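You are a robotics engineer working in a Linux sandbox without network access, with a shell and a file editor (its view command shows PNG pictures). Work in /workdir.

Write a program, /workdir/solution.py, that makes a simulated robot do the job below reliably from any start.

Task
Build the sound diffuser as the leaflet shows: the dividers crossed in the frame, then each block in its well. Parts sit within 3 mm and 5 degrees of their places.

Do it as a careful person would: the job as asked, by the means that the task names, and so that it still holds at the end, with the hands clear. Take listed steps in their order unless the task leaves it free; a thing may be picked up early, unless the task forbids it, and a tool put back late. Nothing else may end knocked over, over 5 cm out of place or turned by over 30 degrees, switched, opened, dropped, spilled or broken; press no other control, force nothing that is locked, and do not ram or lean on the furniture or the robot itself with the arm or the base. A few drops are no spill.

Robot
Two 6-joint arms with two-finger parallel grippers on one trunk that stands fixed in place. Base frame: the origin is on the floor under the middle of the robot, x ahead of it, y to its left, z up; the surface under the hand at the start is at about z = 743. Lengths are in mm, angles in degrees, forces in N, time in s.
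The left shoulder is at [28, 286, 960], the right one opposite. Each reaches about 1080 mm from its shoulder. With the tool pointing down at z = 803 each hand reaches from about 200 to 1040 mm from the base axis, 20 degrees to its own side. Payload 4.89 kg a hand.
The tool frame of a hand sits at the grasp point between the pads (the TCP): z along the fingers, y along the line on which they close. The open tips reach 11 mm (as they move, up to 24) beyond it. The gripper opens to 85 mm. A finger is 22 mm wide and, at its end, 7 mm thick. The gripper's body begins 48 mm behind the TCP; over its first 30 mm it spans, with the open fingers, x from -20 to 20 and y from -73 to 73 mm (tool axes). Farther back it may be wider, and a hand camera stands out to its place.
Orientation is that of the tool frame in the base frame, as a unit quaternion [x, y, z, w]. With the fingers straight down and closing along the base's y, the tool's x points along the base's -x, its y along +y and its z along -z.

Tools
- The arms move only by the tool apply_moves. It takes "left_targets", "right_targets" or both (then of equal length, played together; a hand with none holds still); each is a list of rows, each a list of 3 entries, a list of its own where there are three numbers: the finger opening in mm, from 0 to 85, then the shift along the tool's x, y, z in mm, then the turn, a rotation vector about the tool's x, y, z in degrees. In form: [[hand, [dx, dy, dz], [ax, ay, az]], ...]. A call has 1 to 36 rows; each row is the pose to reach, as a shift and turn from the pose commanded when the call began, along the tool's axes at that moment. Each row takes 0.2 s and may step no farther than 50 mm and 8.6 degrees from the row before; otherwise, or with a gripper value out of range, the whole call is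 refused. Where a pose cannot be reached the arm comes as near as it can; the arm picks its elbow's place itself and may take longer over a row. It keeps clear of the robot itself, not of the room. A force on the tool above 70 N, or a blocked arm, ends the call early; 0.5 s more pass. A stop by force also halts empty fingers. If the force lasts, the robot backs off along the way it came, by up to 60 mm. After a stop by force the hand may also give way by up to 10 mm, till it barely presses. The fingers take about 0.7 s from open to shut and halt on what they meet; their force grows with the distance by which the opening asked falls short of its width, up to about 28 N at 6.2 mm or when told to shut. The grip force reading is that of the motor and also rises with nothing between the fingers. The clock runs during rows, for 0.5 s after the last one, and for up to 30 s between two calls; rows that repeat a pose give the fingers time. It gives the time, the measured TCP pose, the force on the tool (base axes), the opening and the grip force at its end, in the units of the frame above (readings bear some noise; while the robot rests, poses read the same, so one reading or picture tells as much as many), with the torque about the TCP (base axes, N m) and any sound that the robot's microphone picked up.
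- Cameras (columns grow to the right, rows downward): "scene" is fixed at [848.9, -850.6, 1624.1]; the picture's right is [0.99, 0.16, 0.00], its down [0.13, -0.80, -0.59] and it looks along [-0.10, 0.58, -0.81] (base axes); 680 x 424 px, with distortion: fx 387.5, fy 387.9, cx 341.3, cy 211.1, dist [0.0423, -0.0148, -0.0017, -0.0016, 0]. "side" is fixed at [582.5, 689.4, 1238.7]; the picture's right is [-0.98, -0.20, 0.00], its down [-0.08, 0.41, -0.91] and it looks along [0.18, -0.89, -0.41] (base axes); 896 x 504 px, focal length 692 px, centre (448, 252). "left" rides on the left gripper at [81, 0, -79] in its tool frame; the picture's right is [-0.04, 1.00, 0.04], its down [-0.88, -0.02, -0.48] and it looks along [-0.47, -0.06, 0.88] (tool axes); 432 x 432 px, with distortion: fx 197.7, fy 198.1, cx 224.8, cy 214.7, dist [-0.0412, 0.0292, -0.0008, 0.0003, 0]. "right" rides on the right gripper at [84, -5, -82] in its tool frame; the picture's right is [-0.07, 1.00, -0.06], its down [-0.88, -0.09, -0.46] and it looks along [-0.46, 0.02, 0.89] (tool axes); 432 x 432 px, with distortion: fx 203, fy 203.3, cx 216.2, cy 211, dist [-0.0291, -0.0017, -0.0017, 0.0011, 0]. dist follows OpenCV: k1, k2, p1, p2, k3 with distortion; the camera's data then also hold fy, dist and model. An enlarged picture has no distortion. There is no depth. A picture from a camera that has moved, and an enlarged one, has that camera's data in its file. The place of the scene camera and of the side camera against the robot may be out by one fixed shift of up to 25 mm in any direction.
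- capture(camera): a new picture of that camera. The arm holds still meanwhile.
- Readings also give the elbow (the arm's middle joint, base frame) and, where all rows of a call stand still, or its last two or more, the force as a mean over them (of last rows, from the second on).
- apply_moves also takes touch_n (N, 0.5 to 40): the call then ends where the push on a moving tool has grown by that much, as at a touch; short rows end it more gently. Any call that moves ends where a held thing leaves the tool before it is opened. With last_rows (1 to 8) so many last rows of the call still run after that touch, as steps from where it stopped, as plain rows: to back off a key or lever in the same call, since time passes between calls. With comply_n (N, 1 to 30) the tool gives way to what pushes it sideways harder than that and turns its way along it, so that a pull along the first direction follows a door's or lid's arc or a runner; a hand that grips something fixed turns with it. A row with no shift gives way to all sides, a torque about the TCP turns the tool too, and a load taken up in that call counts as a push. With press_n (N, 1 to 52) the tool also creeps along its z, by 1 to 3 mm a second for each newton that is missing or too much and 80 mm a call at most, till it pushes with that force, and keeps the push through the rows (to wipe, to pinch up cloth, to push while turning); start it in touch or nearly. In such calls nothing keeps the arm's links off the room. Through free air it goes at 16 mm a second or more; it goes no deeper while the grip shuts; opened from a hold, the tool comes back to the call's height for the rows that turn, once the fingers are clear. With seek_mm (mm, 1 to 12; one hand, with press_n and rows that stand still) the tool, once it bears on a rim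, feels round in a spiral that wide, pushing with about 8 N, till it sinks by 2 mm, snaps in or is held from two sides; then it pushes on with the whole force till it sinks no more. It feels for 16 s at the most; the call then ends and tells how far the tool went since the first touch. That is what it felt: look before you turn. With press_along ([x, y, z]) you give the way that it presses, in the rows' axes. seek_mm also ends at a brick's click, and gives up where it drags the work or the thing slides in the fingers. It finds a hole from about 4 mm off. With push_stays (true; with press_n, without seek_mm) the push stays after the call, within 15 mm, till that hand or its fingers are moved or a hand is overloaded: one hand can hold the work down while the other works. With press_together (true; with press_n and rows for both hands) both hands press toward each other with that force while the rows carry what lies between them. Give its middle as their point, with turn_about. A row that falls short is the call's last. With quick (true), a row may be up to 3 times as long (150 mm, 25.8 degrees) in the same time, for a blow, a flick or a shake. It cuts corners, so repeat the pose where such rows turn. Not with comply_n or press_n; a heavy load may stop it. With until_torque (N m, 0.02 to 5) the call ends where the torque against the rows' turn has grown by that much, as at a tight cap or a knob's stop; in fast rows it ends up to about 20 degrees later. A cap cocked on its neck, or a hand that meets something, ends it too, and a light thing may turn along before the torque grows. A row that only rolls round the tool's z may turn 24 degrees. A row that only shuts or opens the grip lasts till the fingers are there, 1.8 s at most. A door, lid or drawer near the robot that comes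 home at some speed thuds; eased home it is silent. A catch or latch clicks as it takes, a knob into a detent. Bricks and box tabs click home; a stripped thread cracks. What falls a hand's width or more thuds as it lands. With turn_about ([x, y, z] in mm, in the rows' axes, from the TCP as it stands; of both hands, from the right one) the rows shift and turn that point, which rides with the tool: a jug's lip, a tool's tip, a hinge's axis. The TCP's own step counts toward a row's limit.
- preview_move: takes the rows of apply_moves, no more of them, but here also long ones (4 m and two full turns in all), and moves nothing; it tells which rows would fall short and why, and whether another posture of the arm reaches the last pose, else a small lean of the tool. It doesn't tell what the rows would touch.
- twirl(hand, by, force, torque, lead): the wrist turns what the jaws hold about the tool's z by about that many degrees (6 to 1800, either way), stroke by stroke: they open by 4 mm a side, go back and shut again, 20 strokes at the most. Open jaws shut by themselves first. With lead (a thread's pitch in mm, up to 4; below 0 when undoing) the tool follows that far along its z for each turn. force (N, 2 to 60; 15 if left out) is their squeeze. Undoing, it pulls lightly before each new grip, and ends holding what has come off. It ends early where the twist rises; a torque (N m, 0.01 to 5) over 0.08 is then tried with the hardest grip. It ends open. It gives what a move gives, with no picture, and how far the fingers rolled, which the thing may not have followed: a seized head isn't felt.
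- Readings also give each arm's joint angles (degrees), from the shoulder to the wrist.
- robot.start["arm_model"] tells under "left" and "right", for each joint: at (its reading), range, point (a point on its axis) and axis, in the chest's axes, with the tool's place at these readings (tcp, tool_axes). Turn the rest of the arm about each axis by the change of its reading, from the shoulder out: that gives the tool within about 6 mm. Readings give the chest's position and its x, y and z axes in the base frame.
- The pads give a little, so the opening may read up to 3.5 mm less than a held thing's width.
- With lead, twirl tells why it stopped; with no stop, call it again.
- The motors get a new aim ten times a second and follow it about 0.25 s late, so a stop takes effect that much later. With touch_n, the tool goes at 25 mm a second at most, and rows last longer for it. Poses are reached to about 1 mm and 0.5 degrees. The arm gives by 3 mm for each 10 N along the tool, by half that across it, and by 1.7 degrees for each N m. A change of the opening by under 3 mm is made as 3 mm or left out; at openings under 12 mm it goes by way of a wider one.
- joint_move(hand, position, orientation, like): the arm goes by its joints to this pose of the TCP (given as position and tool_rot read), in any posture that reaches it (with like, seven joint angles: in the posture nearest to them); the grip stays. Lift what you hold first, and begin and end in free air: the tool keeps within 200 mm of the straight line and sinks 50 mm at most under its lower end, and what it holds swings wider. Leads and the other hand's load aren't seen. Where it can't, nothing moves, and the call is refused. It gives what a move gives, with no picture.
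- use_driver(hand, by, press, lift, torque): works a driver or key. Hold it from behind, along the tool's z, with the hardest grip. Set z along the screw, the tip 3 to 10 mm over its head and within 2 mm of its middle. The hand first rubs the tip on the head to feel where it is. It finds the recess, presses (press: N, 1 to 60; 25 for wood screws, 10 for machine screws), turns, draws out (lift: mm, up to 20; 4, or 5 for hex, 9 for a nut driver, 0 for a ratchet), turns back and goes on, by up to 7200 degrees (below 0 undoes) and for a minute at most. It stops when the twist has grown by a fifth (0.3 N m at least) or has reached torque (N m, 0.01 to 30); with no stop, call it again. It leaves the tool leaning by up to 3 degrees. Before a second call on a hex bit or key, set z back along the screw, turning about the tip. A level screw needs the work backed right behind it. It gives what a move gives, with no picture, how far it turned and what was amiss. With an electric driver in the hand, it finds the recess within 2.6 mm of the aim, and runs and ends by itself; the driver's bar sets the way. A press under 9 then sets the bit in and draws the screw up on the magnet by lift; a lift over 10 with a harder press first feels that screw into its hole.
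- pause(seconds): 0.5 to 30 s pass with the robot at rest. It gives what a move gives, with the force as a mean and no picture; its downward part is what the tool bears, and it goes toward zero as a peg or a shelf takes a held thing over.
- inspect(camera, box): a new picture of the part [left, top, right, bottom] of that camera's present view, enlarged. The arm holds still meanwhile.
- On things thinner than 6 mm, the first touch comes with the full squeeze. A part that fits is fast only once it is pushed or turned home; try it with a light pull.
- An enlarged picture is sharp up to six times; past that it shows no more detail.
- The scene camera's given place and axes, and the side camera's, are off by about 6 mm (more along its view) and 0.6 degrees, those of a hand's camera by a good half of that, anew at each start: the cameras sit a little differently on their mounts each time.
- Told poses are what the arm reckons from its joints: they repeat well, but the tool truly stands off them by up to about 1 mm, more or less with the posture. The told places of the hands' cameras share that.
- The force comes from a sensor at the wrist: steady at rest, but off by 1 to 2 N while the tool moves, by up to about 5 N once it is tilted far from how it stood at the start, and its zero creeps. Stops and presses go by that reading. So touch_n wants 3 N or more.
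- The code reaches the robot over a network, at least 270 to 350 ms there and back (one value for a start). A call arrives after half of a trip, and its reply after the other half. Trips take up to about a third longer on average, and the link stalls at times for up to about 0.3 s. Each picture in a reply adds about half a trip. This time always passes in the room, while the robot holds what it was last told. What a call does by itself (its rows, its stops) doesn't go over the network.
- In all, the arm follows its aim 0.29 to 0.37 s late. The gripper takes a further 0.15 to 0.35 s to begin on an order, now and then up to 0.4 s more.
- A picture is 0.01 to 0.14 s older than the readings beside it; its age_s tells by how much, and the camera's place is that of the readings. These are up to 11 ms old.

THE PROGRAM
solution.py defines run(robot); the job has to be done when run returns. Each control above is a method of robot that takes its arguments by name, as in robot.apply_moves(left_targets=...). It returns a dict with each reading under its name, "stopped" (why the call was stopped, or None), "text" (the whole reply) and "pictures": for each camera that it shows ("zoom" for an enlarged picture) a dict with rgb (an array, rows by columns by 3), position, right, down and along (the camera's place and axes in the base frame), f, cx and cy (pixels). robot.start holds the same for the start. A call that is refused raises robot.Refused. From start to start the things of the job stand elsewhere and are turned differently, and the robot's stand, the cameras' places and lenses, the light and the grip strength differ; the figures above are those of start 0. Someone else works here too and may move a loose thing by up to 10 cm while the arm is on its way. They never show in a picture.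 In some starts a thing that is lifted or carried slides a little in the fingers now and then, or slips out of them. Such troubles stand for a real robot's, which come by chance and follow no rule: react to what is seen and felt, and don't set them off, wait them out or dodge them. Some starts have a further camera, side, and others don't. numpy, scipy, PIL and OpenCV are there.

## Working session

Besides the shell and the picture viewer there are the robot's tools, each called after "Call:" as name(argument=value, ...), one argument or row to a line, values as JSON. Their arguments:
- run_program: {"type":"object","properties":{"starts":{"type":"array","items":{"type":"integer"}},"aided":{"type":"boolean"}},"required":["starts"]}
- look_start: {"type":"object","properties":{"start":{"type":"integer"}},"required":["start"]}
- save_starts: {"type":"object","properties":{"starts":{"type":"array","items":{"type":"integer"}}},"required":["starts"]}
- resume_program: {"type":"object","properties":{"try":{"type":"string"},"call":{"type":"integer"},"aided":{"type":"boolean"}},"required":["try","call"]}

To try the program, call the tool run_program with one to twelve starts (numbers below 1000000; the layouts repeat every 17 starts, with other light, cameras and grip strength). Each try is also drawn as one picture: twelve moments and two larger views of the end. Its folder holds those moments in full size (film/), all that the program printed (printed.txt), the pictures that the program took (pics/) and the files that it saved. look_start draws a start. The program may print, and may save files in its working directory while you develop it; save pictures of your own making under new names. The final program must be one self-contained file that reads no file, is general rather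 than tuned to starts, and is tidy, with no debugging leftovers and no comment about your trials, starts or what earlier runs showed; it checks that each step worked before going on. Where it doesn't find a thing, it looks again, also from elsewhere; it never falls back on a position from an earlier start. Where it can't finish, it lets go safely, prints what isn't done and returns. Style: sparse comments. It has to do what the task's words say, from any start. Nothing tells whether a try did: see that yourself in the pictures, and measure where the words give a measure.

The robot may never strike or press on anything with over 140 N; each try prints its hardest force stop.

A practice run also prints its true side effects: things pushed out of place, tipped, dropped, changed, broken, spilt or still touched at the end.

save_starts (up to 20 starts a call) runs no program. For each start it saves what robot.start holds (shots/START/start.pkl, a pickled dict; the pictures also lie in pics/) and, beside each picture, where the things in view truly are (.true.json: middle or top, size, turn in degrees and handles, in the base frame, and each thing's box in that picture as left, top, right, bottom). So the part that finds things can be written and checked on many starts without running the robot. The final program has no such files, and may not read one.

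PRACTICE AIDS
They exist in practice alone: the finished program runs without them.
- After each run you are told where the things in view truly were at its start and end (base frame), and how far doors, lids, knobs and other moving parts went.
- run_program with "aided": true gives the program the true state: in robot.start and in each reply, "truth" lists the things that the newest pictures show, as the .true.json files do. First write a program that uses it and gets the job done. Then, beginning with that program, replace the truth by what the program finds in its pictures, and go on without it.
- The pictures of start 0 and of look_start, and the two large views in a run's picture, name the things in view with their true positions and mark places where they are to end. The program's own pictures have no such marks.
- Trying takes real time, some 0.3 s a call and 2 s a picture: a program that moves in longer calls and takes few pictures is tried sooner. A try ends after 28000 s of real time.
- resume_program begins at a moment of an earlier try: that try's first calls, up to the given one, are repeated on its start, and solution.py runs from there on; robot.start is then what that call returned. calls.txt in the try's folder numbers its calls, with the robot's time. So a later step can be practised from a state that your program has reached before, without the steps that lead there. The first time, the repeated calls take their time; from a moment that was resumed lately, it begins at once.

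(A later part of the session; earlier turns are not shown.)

```bash
cd /workdir && cat runs/013_start108/notes.txt | tail -80; wc -l src/*
```

```text
 830.0 c497 p248  down None [ 0.14  0.59  0.13 -0.23  0.05 -0.1 ] [ 0.6 -0.3  0.5] [ 28.   44.3   0.   73.1 117.5  90.2   3.3]
 833.7 c499 p248  shut 45.2 42.2 [ 0.7 -0.7  0.4] [ 0.1   0.08 -0.01] [ 0.1   0.5  -0.07 -0.25 -0.06 -0.1 ]
 835.7 c500 p248  lifted None 45.2 [ 0.4 -0.4 -2.1] [ 0.07  0.04 -0.04]
 835.7 c501 p249  hold1 0.88 [-0.16  0.17 -0.15  0.28 -0.09 -0.04] gap 45.2
 839.0 c502 p249   !! {'stopped': 'stopped in row 6 (left hand): the held thing left the tool; the commanded pose is now the measured one', 'heard': 'thud', 'stopped in row 6 (left hand)': 'the held thing left the tool; the commanded pose is now the measured one'}
 839.0 c502 p249 TROUBLE the left arm was stopped on its way: stopped in row 6 (left hand): the held thing left the tool; the commanded pose is now the measured one
 841.7 c504 p249 TROUBLE a tall part slipped from the fingers
 862.8 c516 p254  locate 0.11c 0.12c 0.16c 0.15c
 862.8 c516 p254  locate 0.20cx 0.15c 0.82 0.61cx
 862.8 c516 p254 search tall 0 170 5 0.82 [ 648.13 -113.96  768.08   31.98  108.66  108.66]
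 862.8 c516 p254 TROUBLE the left arm has no free way
 869.7 c518 p254 TROUBLE the left arm has no free way
 874.7 c520 p254 TROUBLE the left arm has no free way
 879.6 c522 p254 TROUBLE the left arm has no free way
 884.6 c524 p254 TROUBLE the left arm has no free way
 889.7 c526 p254 TROUBLE the left arm has no free way
 905.7 c534 p257 pick tall right [ 994.84 -106.37  797.89] share 0.86 moved [-0.8   1.54  1.49 -0.   -0.   -2.11] lean 0.0 cost 25.0
 911.4 c536 p257  down None [ 0.1   0.08 -0.88  0.06 -0.15 -0.19] [0.5 0.9 1.2] [  6.3  72.5   0.   25.5 116.1  72.4 -43.3]
 915.4 c538 p257  shut 45.2 42.6 [-0.2  0.7  1.2] [-0.16  0.03 -0.04] [ 0.09  0.02 -1.1   0.06 -0.15 -0.19]
 917.4 c539 p257  lifted None 45.2 [ 0.1  0.4 -1.1] [-0.06 -0.01 -0.01]
 917.4 c540 p258  hold1 0.99 [-0.26 -0.    1.03 -0.14  0.05  0.08] gap 45.2
 921.6 c542 p259  frame right 0.79 [-0.11 -0.23  0.16 -0.   -0.    0.04]
 921.6 c543 p260  frame left 0.96 [ 0.21 -0.64 -0.31  0.01 -0.01 -0.  ]
 921.6 c544 p261  hold2 0.89 [ 0.17 -0.12 -0.25 -0.07 -0.1   0.01] gap 45.2
 921.6 c544 p261   off [-0.64 -0.11 94.59  0.17 -0.09 -0.03] [ 1.1  0.9 -0.8]
 926.1 c546 p262  frame right 0.87 [ 0.09 -0.35  0.01 -0.   -0.   -0.  ]
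 926.1 c547 p263  frame left 0.96 [ 0.23 -0.55 -0.3   0.02 -0.01  0.  ]
 926.1 c548 p264  hold2 0.85 [ 0.09 -0.05  0.    0.02  0.16  0.01] gap 45.2
 926.1 c548 p264   off [ 0.13  0.36 39.11  0.15  0.06 -0.  ] [ 0.8  1.  -1.1]
 934.4 c551 p265  frame left 0.94 [ 0.28 -0.51 -0.32  0.02 -0.01  0.  ]
 934.4 c552 p266  hold2 0.80 [ 0.08 -0.02 -0.1   0.02  0.17 -0.01] gap 45.2
 934.4 c552 p266   off [-0.09  0.35  0.77  0.05  0.12 -0.01] [-0.1  1.1  2.2]
 939.2 c555 p267  frame right 0.89 [ 0.04 -0.24  0.01 -0.   -0.    0.  ]
 939.2 c556 p268  frame left 0.97 [ 0.27 -0.54 -0.31  0.01 -0.01  0.01]
 939.2 c556 p268  placed tall 0.76 [-0.06  0.09 -0.18 -0.12  0.26 -0.06]
 946.4 c561 p271 pick tall right [993.36 -12.09 797.89] share 0.86 moved [ 0.44  1.02  1.16 -0.   -0.    0.03] lean 0.0 cost 30.0
 952.2 c563 p271  down None [ 0.08  0.18 -0.28 -0.09  0.23 -0.15] [0.7 0.8 0.2] [ 17.1  76.7   0.   21.1 127.3  94.    7.1]
 955.8 c565 p271  shut 45.2 43.0 [0.4 0.4 0.4] [-0.04  0.04 -0.01] [-0.14  0.07 -0.5  -0.2   0.11 -0.12]
 957.9 c566 p271  lifted None 45.2 [ 0.9  0.7 -1.8] [-0.08  0.05 -0.05]
 957.9 c567 p272  hold1 0.94 [-0.03 -0.13 -0.11  0.04 -0.19 -0.04] gap 45.2
 961.4 c569 p273  frame right 0.97 [-0.    0.08 -0.12 -0.   -0.    0.  ]
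 961.4 c570 p274  frame left 0.96 [ 0.39 -0.7  -0.65  0.03 -0.01 -0.01]
 961.4 c571 p275  hold2 0.93 [-0.04  0.02  0.    0.03 -0.06 -0.  ] gap 45.2
 961.4 c571 p275   off [ 0.19  0.07 93.53  0.01  0.33  0.12] [ 1.   1.2 -0.8]
 965.9 c573 p276  frame right 1.00 [-0.   -0.02  0.11 -0.    0.   -0.  ]
 965.9 c574 p277  frame left 0.94 [ 0.47 -0.73 -0.64  0.03 -0.01 -0.02]
 965.9 c575 p278  hold2 0.95 [ 0.03 -0.01  0.23  0.    0.35 -0.01] gap 45.2
 965.9 c575 p278   off [ 0.18 -0.33 38.86  0.34  0.33  0.13] [ 0.4  0.4 -1. ]
 974.4 c578 p279  frame left 0.94 [ 0.52 -0.67 -0.69  0.03 -0.01  0.01]
 974.4 c579 p280  hold2 0.91 [ 0.08 -0.02 -0.32  0.   -0.28  0.01] gap 45.2
 974.4 c579 p280   off [ 0.12 -0.09  0.63 -0.22 -0.05  0.15] [1.5 1.4 3. ]
 979.7 c582 p281  frame right 1.00 [ 0.    0.04  0.02 -0.    0.    0.02]
 979.7 c583 p282  frame left 0.95 [ 0.45 -0.67 -0.72  0.04 -0.01 -0.02]
 979.7 c583 p282  placed tall 0.76 [ 0.17 -0.11 -0.01  0.06  0.17 -0.  ]
 988.3 c588 p285 pick tall right [1096.29 -222.03  798.73] share 0.87 moved [-1.2   0.34  0.27  0.    0.   -0.17] lean 0.0 cost 108.0
 993.6 c590 p285  down None [-0.43  0.29  0.08  0.   -0.13 -0.01] [-0.3  1.4  1.2] [ -7.9  86.6   0.   14.6 138.3  41.6 -44.6]
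 997.2 c592 p285  shut 45.2 42.0 [-0.1  1.5  1.5] [-0.25  0.04 -0.16] [-0.39  0.26 -0.16 -0.06 -0.12  0.08]
 999.1 c593 p285  lifted None 45.2 [-0.4  1.7 -0.7] [-0.22 -0.04 -0.2 ]
 999.1 c594 p286  hold1 0.90 [ 1.73 -0.18 -1.52  0.01 -1.79 -0.04] gap 45.2
1005.4 c596 p287  hold1 0.85 [ 0.23  0.03  4.29 -0.01  4.72  0.02] gap 45.2
1010.3 c598 p287  set down False [1.1 3.1 2.9] 5.67
1020.5 c605 p290 pick tall right [606.32  56.32 800.01] share 0.93 moved [ 0.62  0.04 -0.44 -0.   -0.    0.07] lean 0.0 cost 0.0
1026.0 c607 p290  down None [ 0.16  0.07  0.61  0.18  0.19 -0.06] [ 0.5 -0.3  0.3] [ 30.5  40.5   0.   80.  120.3  90.2  -9.6]
1030.2 c609 p290  shut 45.2 42.6 [0.4 0.1 0.4] [0.01 0.02 0.01] [ 0.16  0.07  0.41  0.18  0.19 -0.06]
1032.3 c610 p290  lifted None 45.2 [ 0.2 -0.2 -1.3] [ 0.04  0.02 -0.02]
1032.3 c611 p291  hold1 1.00 [-0.08 -0.11 -0.38 -0.19 -0.21  0.  ] gap 45.2
1036.2 c613 p292  frame right 0.97 [ 0.36  0.36  0.32  0.    0.   -0.  ]
1036.2 c614 p293  frame left 0.96 [ 0.38 -0.57 -0.15  0.02 -0.01 -0.01]
1036.2 c615 p294  hold2 0.97 [ 0.04 -0.04 -0.11 -0.06 -0.07  0.03] gap 45.2
1036.2 c615 p294   off [-0.68 -0.93 93.44  0.01  0.26 -0.31] [-0.2 -0.4 -1.7]
1040.7 c617 p295  frame right 0.98 [0.3  0.1  0.63 0.   0.   0.01]
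1040.7 c618 p296  frame left 0.98 [ 0.19 -0.43  0.17 -0.   -0.    0.02]
1040.7 c619 p297  hold2 0.84 [ 0.1  -0.04 -0.1  -0.02  0.06  0.02] gap 45.2
1040.7 c619 p297   off [-0.64  0.09 38.71 -0.15  0.02  0.07] [ 0.   0.  -0.5]
1049.1 c622 p298  frame left 0.97 [ 0.14 -0.35  0.14 -0.   -0.    0.01]
1049.1 c623 p299  hold2 0.89 [ 0.01 -0.02  0.02 -0.01  0.01 -0.  ] gap 45.2
1049.1 c623 p299   off [-0.07  0.38  0.12 -0.05  0.01  0.09] [-0.7 -1.3  3. ]
1054.1 c626 p300  frame right 0.96 [ 0.25  0.29  0.75  0.01  0.01 -0.01]
1054.1 c627 p301  frame left 0.97 [ 0.18 -0.4   0.12  0.   -0.    0.  ]
1054.1 c627 p301  placed tall 0.79 [-0.05  0.17 -0.31 -0.01 -0.21  0.06]
   218 src/10_geo.py
   205 src/20_arm.py
   228 src/30_see.py
   334 src/40_find.py
   309 src/50_cell.py
   242 src/60_plan.py
   137 src/65_watch.py
   312 src/70_job.py
  1985 total
```

```bash
cd /workdir && grep -E "TROUBLE|search|audit|clearing|pressed|BLOCKED" runs/013_start*/notes.txt | cut -c1-220 | head -80
```

```text
runs/013_start102/notes.txt: 341.0 c196 p91  BLOCKED 1 16.93
runs/013_start102/notes.txt: 345.7 c200 p93  BLOCKED 2 15.78
runs/013_start102/notes.txt: 441.9 c264 p127  BLOCKED 1 15.84
runs/013_start102/notes.txt: 446.2 c268 p129  BLOCKED 2 15.8
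runs/013_start102/notes.txt: 458.6 c276 p133  BLOCKED 3 9.54
runs/013_start102/notes.txt: 463.2 c280 p135  BLOCKED 4 9.31
runs/013_start103/notes.txt: 344.3 c194 p93  BLOCKED 1 3.3
runs/013_start105/notes.txt: 310.5 c192 p92  BLOCKED 1 16.72
runs/013_start105/notes.txt: 315.0 c196 p94  BLOCKED 2 16.5
runs/013_start105/notes.txt: 326.3 c204 p98  BLOCKED 3 16.87
runs/013_start105/notes.txt: 330.7 c208 p100  BLOCKED 4 16.85
runs/013_start105/notes.txt: 335.2 c212 p102  BLOCKED 5 16.92
runs/013_start105/notes.txt: 387.3 c247 p120  BLOCKED 1 3.16
runs/013_start105/notes.txt: 911.9 c621 p314  pressed False [-3.6  0.4 13. ] 0.09
runs/013_start107/notes.txt: 292.7 c176 p84  BLOCKED 1 17.48
runs/013_start107/notes.txt: 297.4 c180 p86  BLOCKED 2 14.34
runs/013_start108/notes.txt: 358.0 c199 p95  BLOCKED 1 9.05
runs/013_start108/notes.txt: 839.0 c502 p249 TROUBLE the left arm was stopped on its way: stopped in row 6 (left hand): the held thing left the tool; the commanded pose is now the measured one
runs/013_start108/notes.txt: 841.7 c504 p249 TROUBLE a tall part slipped from the fingers
runs/013_start108/notes.txt: 862.8 c516 p254 search tall 0 170 5 0.82 [ 648.13 -113.96  768.08   31.98  108.66  108.66]
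runs/013_start108/notes.txt: 862.8 c516 p254 TROUBLE the left arm has no free way
runs/013_start108/notes.txt: 869.7 c518 p254 TROUBLE the left arm has no free way
runs/013_start108/notes.txt: 874.7 c520 p254 TROUBLE the left arm has no free way
runs/013_start108/notes.txt: 879.6 c522 p254 TROUBLE the left arm has no free way
runs/013_start108/notes.txt: 884.6 c524 p254 TROUBLE the left arm has no free way
runs/013_start108/notes.txt: 889.7 c526 p254 TROUBLE the left arm has no free way
runs/013_start109/notes.txt: 421.7 c260 p125 TROUBLE the fingers did not close on a short part
runs/013_start109/notes.txt: 445.7 c273 p130 search short 0 170 5 0.79 [830.29  -0.89 756.4   -0.    -0.    94.19]
runs/013_start109/notes.txt: 514.6 c313 p148 TROUBLE the left arm was stopped on its way: stopped in row 1 (left hand): the held thing left the tool; the commanded pose is now the measured one
runs/013_start109/notes.txt: 517.2 c315 p148 TROUBLE a short part slipped from the fingers
runs/013_start109/notes.txt: 538.1 c328 p153 search short 0 170 5 0.8 [920.69 -32.54 755.79  -0.     0.    52.55]
runs/013_start111/notes.txt: 159.8 c77 p33  BLOCKED 1 2.19
runs/013_start111/notes.txt: 271.2 c159 p75  BLOCKED 1 2.15
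runs/013_start111/notes.txt: 498.9 c315 p158 TROUBLE a short part is not where it was
runs/013_start111/notes.txt: 521.3 c328 p163 search short 0 170 5 0.77 [ 678.18 -698.32  771.01   -0.57   -0.06  -55.4 ]
runs/013_start114/notes.txt: 419.1 c250 p120 TROUBLE a short part slipped from the fingers
runs/013_start114/notes.txt: 442.2 c263 p125 search short 0 170 5 0.8 [ 751.3  -338.3   771.06    0.06   -0.29  -82.32]
runs/013_start114/notes.txt: 812.6 c502 p245 TROUBLE the left arm was stopped on its way: stopped in row 5 (left hand): the held thing left the tool; the commanded pose is now the measured one
runs/013_start114/notes.txt: 815.3 c504 p245 TROUBLE a tall part slipped from the fingers
runs/013_start114/notes.txt: 840.7 c517 p250 search tall 0 170 5 0.79 [ 769.65 -255.52  766.84   86.31   29.93   30.  ]
runs/013_start116/notes.txt: 372.3 c218 p106  BLOCKED 1 14.64
runs/013_start117/notes.txt: 288.0 c173 p83  BLOCKED 1 16.24
runs/013_start117/notes.txt: 331.6 c204 p99  BLOCKED 1 16.49
runs/013_start117/notes.txt: 375.1 c235 p115  BLOCKED 1 16.67
runs/013_start117/notes.txt: 379.6 c239 p117  BLOCKED 2 16.02
runs/013_start117/notes.txt: 468.7 c294 p143 TROUBLE the right arm was stopped on its way: stopped in row 11 (right hand): the held thing left the tool; the commanded pose is now the measured one
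runs/013_start117/notes.txt: 471.4 c296 p143 TROUBLE a short part slipped from the fingers
runs/013_start117/notes.txt: 490.8 c308 p148 search short 0 170 5 0.76 [802.99 -97.33 756.05  -1.     0.46 158.28]
runs/013_start117/notes.txt: 596.8 c373 p179 TROUBLE a short part slipped from the fingers
runs/013_start117/notes.txt: 624.3 c387 p184 search short 0 170 5 0.74 [ 805.62 -100.16  755.95    1.06   -0.14 -111.76]
runs/013_start117/notes.txt: 646.4 c397 p189 search short 0 65.4 5 0.79 [ 805.6  -100.24  754.86   -0.     -0.     67.51]
runs/013_start118/notes.txt: 327.6 c186 p85 TROUBLE a upper part slipped from the fingers
runs/013_start118/notes.txt: 349.5 c199 p90 search upper 0 170 5 0.91 [787.84 258.85 759.21  -0.    -0.    76.71]
runs/013_start118/notes.txt: 388.0 c222 p102  BLOCKED 1 17.19
runs/013_start118/notes.txt: 433.2 c253 p118  BLOCKED 1 17.63
runs/013_start118/notes.txt: 437.9 c257 p120  BLOCKED 2 16.44
```

```bash
cd /workdir && cat src/10_geo.py src/20_arm.py
```

```text
"""Builds the sound diffuser: lower dividers, upper dividers, then the blocks as the leaflet's plan shows.

Lengths are in mm, angles in degrees, poses are 4x4 matrices in the base frame.
"""
from contextlib import suppress
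from functools import cached_property, lru_cache
from itertools import groupby, islice, product

import cv2
import numpy as np
from scipy.ndimage import gaussian_filter1d, maximum_filter1d
from scipy.optimize import least_squares, linear_sum_assignment
from scipy.spatial.transform import Rotation

# Proportions of the kit; its scale is measured.
PITCH, WALL, FLOOR, INNER, OUTER, SLOT, GROOVE = 49.0, 30.0, 8.0, 95.5, 107.5, 5.8, 5.0
SIZES = {"lower": (199.4, 5.0, 30.0), "upper": (199.4, 5.0, 30.0),
         "short": (42.6, 42.6, 50.0), "medium": (42.6, 42.6, 75.0), "tall": (42.6, 42.6, 100.0)}
DIVIDERS, BLOCKS = ("lower", "upper"), ("short", "medium", "tall")
NUMBERS = {"lower": 3, "upper": 3, "short": 4, "medium": 4, "tall": 4}
CHAMFER, RACK_BASE = 1.5, 6.0
TABLE_GUESS = 743.0
TABLE_TOP = np.array([[-400.0, 420.0], [-620.0, 620.0]])
X, Y, Z = np.eye(3)
norm = np.linalg.norm


class Trouble(Exception):
    """A step did not work out."""


class NoWay(Trouble):
    """No free way leads to a pose."""


# ---------------------------------------------------------------- geometry

def unit(v):
    return v / norm(v, axis=-1, keepdims=True)


def pose(p=(0, 0, 0), axes=None):
    T = np.eye(4)
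    T[:3, 3] = p
    if axes is not None:
        T[:3, :3] = axes
    return T


def twist(x):
    return pose(x[:3], cv2.Rodrigues(np.radians(np.asarray(x[3:], float)))[0])


def untwist(T):
    return np.r_[T[:3, 3], Rotation.from_matrix(T[:3, :3]).as_rotvec(degrees=True)]


def turn(axis, angle):
    return twist(np.r_[0, 0, 0, axis * angle])


def inv(T):
    return pose(-T[:3, :3].T @ T[:3, 3], T[:3, :3].T)


def carry(T, points):
    return points @ T[:3, :3].T + T[:3, 3]


def heading(v):
    return np.degrees(np.arctan2(v[1], v[0]))


def between(A, B, u):
    return A @ twist(u * untwist(inv(A) @ B))


def span(reach, step):
    n = int(round(reach / step))
    return np.arange(-n, n + 1) * step


DOWN, PADS = turn(Y, 180), pose(15 * Z)
CORNERS = np.array(list(product((-1, 1), repeat=3)), float)


def box(centre, half, axes=np.eye(3)):
    """A box is five rows: its three axes, its centre and its half sizes."""
    return np.vstack([np.transpose(axes), centre, half])[None]


def slab(xs, ys, zs):
    ends = np.array([xs, ys, zs], float)
    return box(ends.mean(1), abs(ends[:, 1] - ends[:, 0]) / 2)


def bar(a, b, side, half_side, half_across):
    along = unit(b - a)
    axes = np.c_[along, side, np.cross(along, side)]
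    return box((a + b) / 2, [norm(b - a) / 2, half_side, half_across], axes)


def join(boxes):
    return np.concatenate([np.zeros((0, 5, 3)), *boxes])


def put(T, boxes, grow=0.0):
    out = boxes.copy()
    out[:, :4] = boxes[:, :4] @ T[:3, :3].T
    out[:, 3] += T[:3, 3]
    out[:, 4] += grow
    return out


def corners(boxes):
    return ((CORNERS * boxes[:, 4:5]) @ boxes[:, :3] + boxes[:, 3:4]).reshape(-1, 3)


def clearance(A, B, enough=40.0):
    """Least separation of two sets of boxes; below zero where they overlap."""
    if not len(A) or not len(B):
        return enough
    d = A[:, None, 3] - B[None, :, 3]
    outside = np.maximum(abs(np.einsum("abk,bjk->abj", d, B[:, :3])) - B[:, 4], 0)
    i, j = np.nonzero(norm(outside, axis=2) - norm(A[:, 4], axis=1)[:, None] < enough)
    if not len(i):
        return enough
    a, b = A[i], B[j]
    crossed = np.cross(a[:, :3, None], b[:, None, :3]).reshape(-1, 9, 3)
    axes = unit(np.concatenate([a[:, :3], b[:, :3], crossed + 1e-9], 1))
    gap = abs(axes @ d[i, j][..., None])
    for c in (a, b):
        gap -= abs(axes @ c[:, :3].transpose(0, 2, 1)) @ c[:, 4, :, None]
    return min(enough, gap.max(1).min())


def inside(points, boxes, margin):
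    """Which points lie in one of the boxes or within the margin of it."""
    q = (points - boxes[:, 3:4]) @ boxes[:, :3].transpose(0, 2, 1)
    return (abs(q) < boxes[:, 4:5] + margin).all(2).any(0)


def hidden(eye, points, boxes):
    """Which points lie behind one of the boxes."""
    if not len(boxes) or not len(points):
        return np.zeros(len(points), bool)
    axes = boxes[:, :3].transpose(0, 2, 1)
    start = (eye - boxes[:, 3:4]) @ axes
    rate = 1 / ((points - eye) @ axes + 1e-12)
    mid, half = -start * rate, abs(boxes[:, 4:5] * rate)
    near, far = (mid - half).max(2), (mid + half).min(2)
    return ((near < far) & (near < 1) & (far > 0)).any(0)


# ---------------------------------------------------------------- shapes

class Shape:
    """Points along a thing's edges, and the boxes that fill it."""

    def __init__(self, edges, boxes, scale, copies=1, spacing=3.5):
        points, tangents = [], []
        for a, b in np.array(edges, float):
            n = max(3, int(norm(b - a) / spacing))
            points.append(a + np.arange(1, n + 1)[:, None] / (n + 1) * (b - a))
            tangents.append(np.tile(unit(b - a), (n, 1)))
        turns = [turn(Z, 360 * k / copies) for k in range(copies)]
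        self.points = np.vstack([carry(T, np.vstack(points)) for T in turns]) * scale
        self.tangents = np.vstack([carry(T, np.vstack(tangents)) for T in turns])
        self.boxes = join(put(T, join(boxes)) for T in turns)
        self.boxes[:, 3:] *= scale


def lands(half):
    """The stretches between the three slots."""
    cuts = [-half] + [k * PITCH + s * SLOT / 2 for k in (-1, 0, 1) for s in (-1, 1)] + [half]
    return list(zip(cuts[::2], cuts[1::2]))


@lru_cache(None)
def frame_shape(scale):
    """Its origin is the middle of the rim."""
    back = INNER + GROOVE
    edges = [((OUTER, -OUTER, 0), (OUTER, OUTER, 0))]
    boxes = [slab((back, OUTER), (-OUTER, OUTER), (-WALL - FLOOR, 0))]
    for a, b in lands(INNER):
        edges += [((INNER, a, z), (INNER, b, z)) for z in (0, -WALL)]
        boxes.append(slab((INNER, back + 1), (a, b), (-WALL, 0)))
        for y in (a, b):
            if abs(y) < INNER:
                edges += [((INNER, y, 0), (back, y, 0)), ((INNER, y, 0), (INNER, y, -WALL / 2))]
    edges += [((back, k * PITCH - SLOT / 2, 0), (back, k * PITCH + SLOT / 2, 0)) for k in (-1, 0, 1)]
    return Shape(edges, boxes, scale, 4, 4.0)


@lru_cache(None)
def part_shape(kind, scale):
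    x, y, z = np.array(SIZES[kind]) / 2
    if kind in BLOCKS:
        c = CHAMFER
        edges = [((x, y, c - z), (x, y, z - c))]
        for s in (-1, 1):
            edges += [((x, -y, s * (z - c)), (x, y, s * (z - c))), ((x - c, c - y, s * z), (x - c, y - c, s * z))]
        shape = Shape(edges, [box((0, 0, 0), (x, y, z - c)), box((0, 0, 0), (x - c, y - c, z))], scale, 4)
        shape.boxes = shape.boxes[:2]
        return shape
    top = z if kind == "lower" else -z
    edges = [((-x, y, -top), (x, y, -top)), ((x, -y, z), (x, y, z)), ((x, -y, -z), (x, y, -z))]
    boxes = [slab((0, x), (-y, y), (0, -top))]
    for a, b in lands(x):
        edges.append(((a, y, top), (b, y, top)))
        edges += [((c, y, top), (c, y, -top if abs(c) == x else 0)) for c in (a, b)]
        if b < x:
            edges.append(((b, -y, top), (b, y, top)))
        if a > 0:
            boxes.append(slab((a, b), (-y, y), (-z, z)))
    return Shape(edges, boxes, scale, 2)


# ---------------------------------------------------------------- arms

def tip_reach(opening):
    """How far the finger tips stand beyond the TCP."""
    return np.sqrt(57.15 ** 2 - (opening / 2 - 6) ** 2) - 33


@lru_cache(None)
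def gripper_boxes(opening):
    face, tip = opening / 2, tip_reach(opening)
    boxes = [slab((-20, 20), (-38, 38), (-96, -47)), slab((-38, 38), (-38, 38), (-200, -96)),
             slab((-57, -30), (-19, 19), (-122, -80))]
    for s in (-1, 1):
        knuckle = np.array([0, s * (face + 25), tip - 47])
        crank = np.array([0, s * (58 + opening / 9), -68 - opening * 0.3])
        boxes += [slab((-11, 11), (s * face, s * (face + 7.5)), (tip - 38, tip)),
                  slab((-10, 10), (s * (face + 5), s * (face + 13.5)), (tip - 44, tip - 6)),
                  slab((-20, 20), (s * min(face, 15), s * (face + 22)), (-70, tip - 41)),
                  bar(knuckle, crank, X, 15, 8)]
    return join(boxes)


SCATTER = np.array([0.4, 0.4, 0.4, 0.2, 0.2, 0.2])


class Arm:
    """One arm: its kinematics, its camera, its moves and what it holds."""

    def __init__(self, robot, name, readings):
        self.robot, self.name, self.readings = robot, name, readings
        model = robot.start["arm_model"][name]
        point, axis = np.array(model["point"]), np.array(model["axis"])
        flat = point - np.outer(point @ axis[1], axis[1])
        self.base = point[0] + robot.start["chest position"]
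        self.offset = (point[5] - point[0]) @ axis[1]
        self.upper, self.fore = norm(flat[3] - flat[1]), norm(flat[4] - flat[3])
        self.neck, self.tool = (abs((model["tcp"] - point[5]) @ axis[k]) for k in (5, 6))
        self.side = np.sign(self.base[1])
        self.read(robot.start)
        self.mounts = [inv(self.T) @ camera_pose(robot.start["pictures"][name])]
        self.mount, self.mount_error, self.neutral = self.mounts[0], np.eye(4), None
        self.opening, self.part, self.hold = 85, None, None
        self.aim, self.doubt = self.T, np.diag(SCATTER ** 2)

    def read(self, reply):
        self.readings.update(reply)
        self.T = pose(self.reading("position"), Rotation.from_quat(self.reading("tool_rot")).as_matrix())

    def reading(self, what):
        return np.array(self.readings[f"{self.name}_{what}"], float)

    @property
    def gap(self):
        return float(self.reading("finger_gap"))

    @property
    def camera(self):
        return self.mount @ self.mount_error

    def outward(self, p):
        """The level direction in which the arm stretches to reach p."""
        d = p[:2] - self.base[:2]
        a = np.arctan2(d[1], d[0]) - np.arcsin(np.clip(self.offset / norm(d), -1, 1))
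        return np.array([np.cos(a), np.sin(a), 0])

    def joints(self, T, spare=2.0):
        """Elbow-up joint angles (radians) for a tool pose, or None if it is out of reach."""
        z = T[:3, 2]
        wrist = T[:3, 3] - self.tool * z
        out = self.outward(wrist)
        across = np.array([-out[1], out[0], 0])
        if abs(z @ across) > 0.93:
            return None
        neck = unit(np.array([-z[2] * across[1], z[2] * across[0], z @ out]))
        d = wrist - self.neck * neck - self.offset * across - self.base
        length = norm(d)
        if d @ out < 200 or length > self.upper + self.fore - spare:
            return None
        elbow = np.arccos((length ** 2 - self.upper ** 2 - self.fore ** 2) / (2 * self.upper * self.fore))
        lean = np.arctan2(d @ out, d[2]) - np.arcsin(self.fore * np.sin(elbow) / length)
        pitch = np.arctan2(-neck[2], neck @ out)
        roll = np.arctan2(-T[:3, 1] @ neck, -T[:3, 0] @ neck)
        if abs(roll) > np.radians(171) or abs(pitch) > np.radians(100):
            return None
        return np.array([np.arctan2(out[1], out[0]), lean, elbow, pitch, np.arcsin(z @ across), roll])

    def chain(self, q):
        out, across = np.array([np.cos(q[0]), np.sin(q[0]), 0]), np.array([-np.sin(q[0]), np.cos(q[0]), 0])
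        elbow = self.base + self.upper * (np.sin(q[1]) * out + np.cos(q[1]) * Z)
        end = elbow + self.fore * (np.sin(q[1] + q[2]) * out + np.cos(q[1] + q[2]) * Z)
        neck = np.cos(q[3]) * out - np.sin(q[3]) * Z
        z = np.sin(q[4]) * across - np.cos(q[4]) * (np.sin(q[3]) * out + np.cos(q[3]) * Z)
        y = np.cross(neck, z)
        axes = np.c_[-np.cos(q[5]) * neck - np.sin(q[5]) * y, np.cos(q[5]) * y - np.sin(q[5]) * neck, z]
        T = pose(end + self.offset * across + self.neck * neck + self.tool * z, axes)
        return T, elbow, end, across, neck

    def hand_boxes(self, T, opening):
        eye = self.camera
        housing = box(eye[:3, 3] - 14 * eye[:3, 2], (24, 17, 17), eye[:3, :3])
        fingers = gripper_boxes(int(round(np.clip(opening, 0, 85))))
        return put(T, join([fingers, housing, slab((35, 75), (-12, 12), (-128, -98))]))

    def link_boxes(self, q):
        T, elbow, end, across, neck = self.chain(q)
        z = T[:3, 2]
        wrist, bend = T[:3, 3] - self.tool * z, end + self.offset * across
        return join([bar(wrist + 45 * z, wrist - 58 * z, neck, 41, 41), bar(wrist, bend - 58 * neck, across, 41, 41),
                     bar(bend, end - 0.45 * self.offset * across, neck, 41, 41), bar(elbow, end, across, 48, 48)])

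    def bulk(self, T):
        """The boxes of the hand as it is opened now, and of the arm if its posture is known."""
        q = self.joints(T, 0.001)
        return join([self.hand_boxes(T, self.gap)] + ([] if q is None else [self.link_boxes(q)]))

    def boxes(self, T, opening, spare=0.0):
        q = self.joints(T, spare)
        return None if q is None else join([self.hand_boxes(T, opening), self.link_boxes(q)])

    def retarget(self, aim, stopped):
        """Carries the commanded pose, and the doubt about it, along a move."""
        back = inv(aim) @ self.aim
        A = np.kron(np.eye(2), back[:3, :3])
        A[:3, 3:] = np.radians(np.cross(back[:3, 3], back[:3, :3].T).T)
        drift = norm(untwist(back) / SCATTER) / 500 * np.repeat([1, 0.2], 3) + 0.3 * stopped
        self.aim, self.doubt = aim, A @ self.doubt @ A.T + np.diag((drift * SCATTER) ** 2)

    def trim(self):
        """In free air the tool scatters about the commanded pose, which tells that pose. False if it was far off."""
        miss, total = untwist(inv(self.aim) @ self.T), self.doubt + np.diag(SCATTER ** 2)
        TRIMS.append(miss)  #dbg
        if miss @ np.linalg.solve(total, miss) > 45:
            note("far off", miss, self.readings["text"][:300])  #dbg
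            self.aim, self.doubt = self.T, np.diag((2 * SCATTER) ** 2)
            return False
        gain = self.doubt @ np.linalg.inv(total)
        self.aim, self.doubt = self.aim @ twist(gain @ miss), self.doubt - gain @ self.doubt
        return True

    def play(self, poses, opening=None, **options):
        """Runs the poses as rows; tells why they were stopped, if they were."""
        if opening is not None:
            self.opening = float(opening)
        poses = list(poses)
        while poses:
            rows, path = [], [self.aim]
            while poses and len(rows) < 36:
                x = untwist(inv(self.aim) @ poses[0])
                if rows and norm(x[3:]) > 170:
                    break
                rows.append([self.opening, x[:3].tolist(), x[3:].tolist()])
                path.append(twist(untwist(poses.pop(0))))
            try:
                reply = self.robot.apply_moves(**{f"{self.name}_targets": rows}, **options)
            except self.robot.Refused as refusal:
                raise Trouble(f"a move was refused: {refusal}") from refusal
            self.read(reply)
            if reply["stopped"]:
                way = [between(a, b, u) for a, b in zip(path, path[1:]) for u in np.linspace(0, 1, 30)]
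                self.retarget(min(way, key=lambda T: norm(untwist(inv(T) @ self.T) / SCATTER)), True)
                if norm(untwist(inv(self.aim) @ self.T) / SCATTER) > 12:
                    self.trim()
                return reply["stopped"]
            self.retarget(path[-1], False)
        return None

    def follow(self, path, step=44.0, settle=0, **options):
        """Moves through the poses, easing in and out."""
        path = [self.aim, *path]
        hops = [untwist(inv(a) @ b) for a, b in zip(path, path[1:])]
        marks = np.cumsum([0] + [max(norm(x[:3]) / step, norm(x[3:]) / min(8.0, step / 2), 1e-6) for x in hops])
        for n in range(1, 1000):
            speeds = np.minimum(1, np.minimum(np.arange(1, n + 1) / 2, np.arange(n, 0, -1) / 3))
            if speeds.sum() >= marks[-1]:
                break
        at = np.interp(np.cumsum(speeds) / speeds.sum() * marks[-1], marks, np.arange(len(path)))
        poses = [between(path[int(u)], path[int(u) + 1], u % 1) for u in at[:-1]]
        return self.play(poses + [path[-1]] * (1 + settle), **options)

    def shift(self, by, step=30.0, **options):
        return self.follow([pose(by) @ self.aim], step, **options)

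    def grip(self, opening):
        self.play([self.aim] * 3, opening)

    def rest(self, seconds=0.5):
        self.read(self.robot.pause(seconds=seconds))

    def look(self, points=None, margin=12):
        """A picture from the hand's camera, enlarged to the points if some are given."""
        lens = self.robot.start["pictures"][self.name]
        full = np.array(lens["rgb"].shape[1::-1])
        low, size = np.zeros(2), full.min()
        if points is not None:
            q = carry(inv(self.T @ self.camera), points)
            uv = np.clip(q[:, :2] / np.maximum(q[:, 2:], 1) * lens["f"] + (lens["cx"], lens["cy"]), 0, full)
            size = np.clip(np.ptp(uv, axis=0).max() + 2 * margin, size / 6, size)
            low = np.clip((uv.min(0) + uv.max(0) - size) / 2, 0, full - size)
        left, top, size = int(low[0]), int(low[1]), int(size)
        picture = self.robot.inspect(camera=self.name, box=[left, top, left + size, top + size])["pictures"]["zoom"]
        self.T = camera_pose(picture) @ inv(self.mount)
        fingers = put(self.T, gripper_boxes(int(np.clip(self.gap + 1, 0, 85))))
        return View(picture, self.mount_error, fingers, self.neutral)
```

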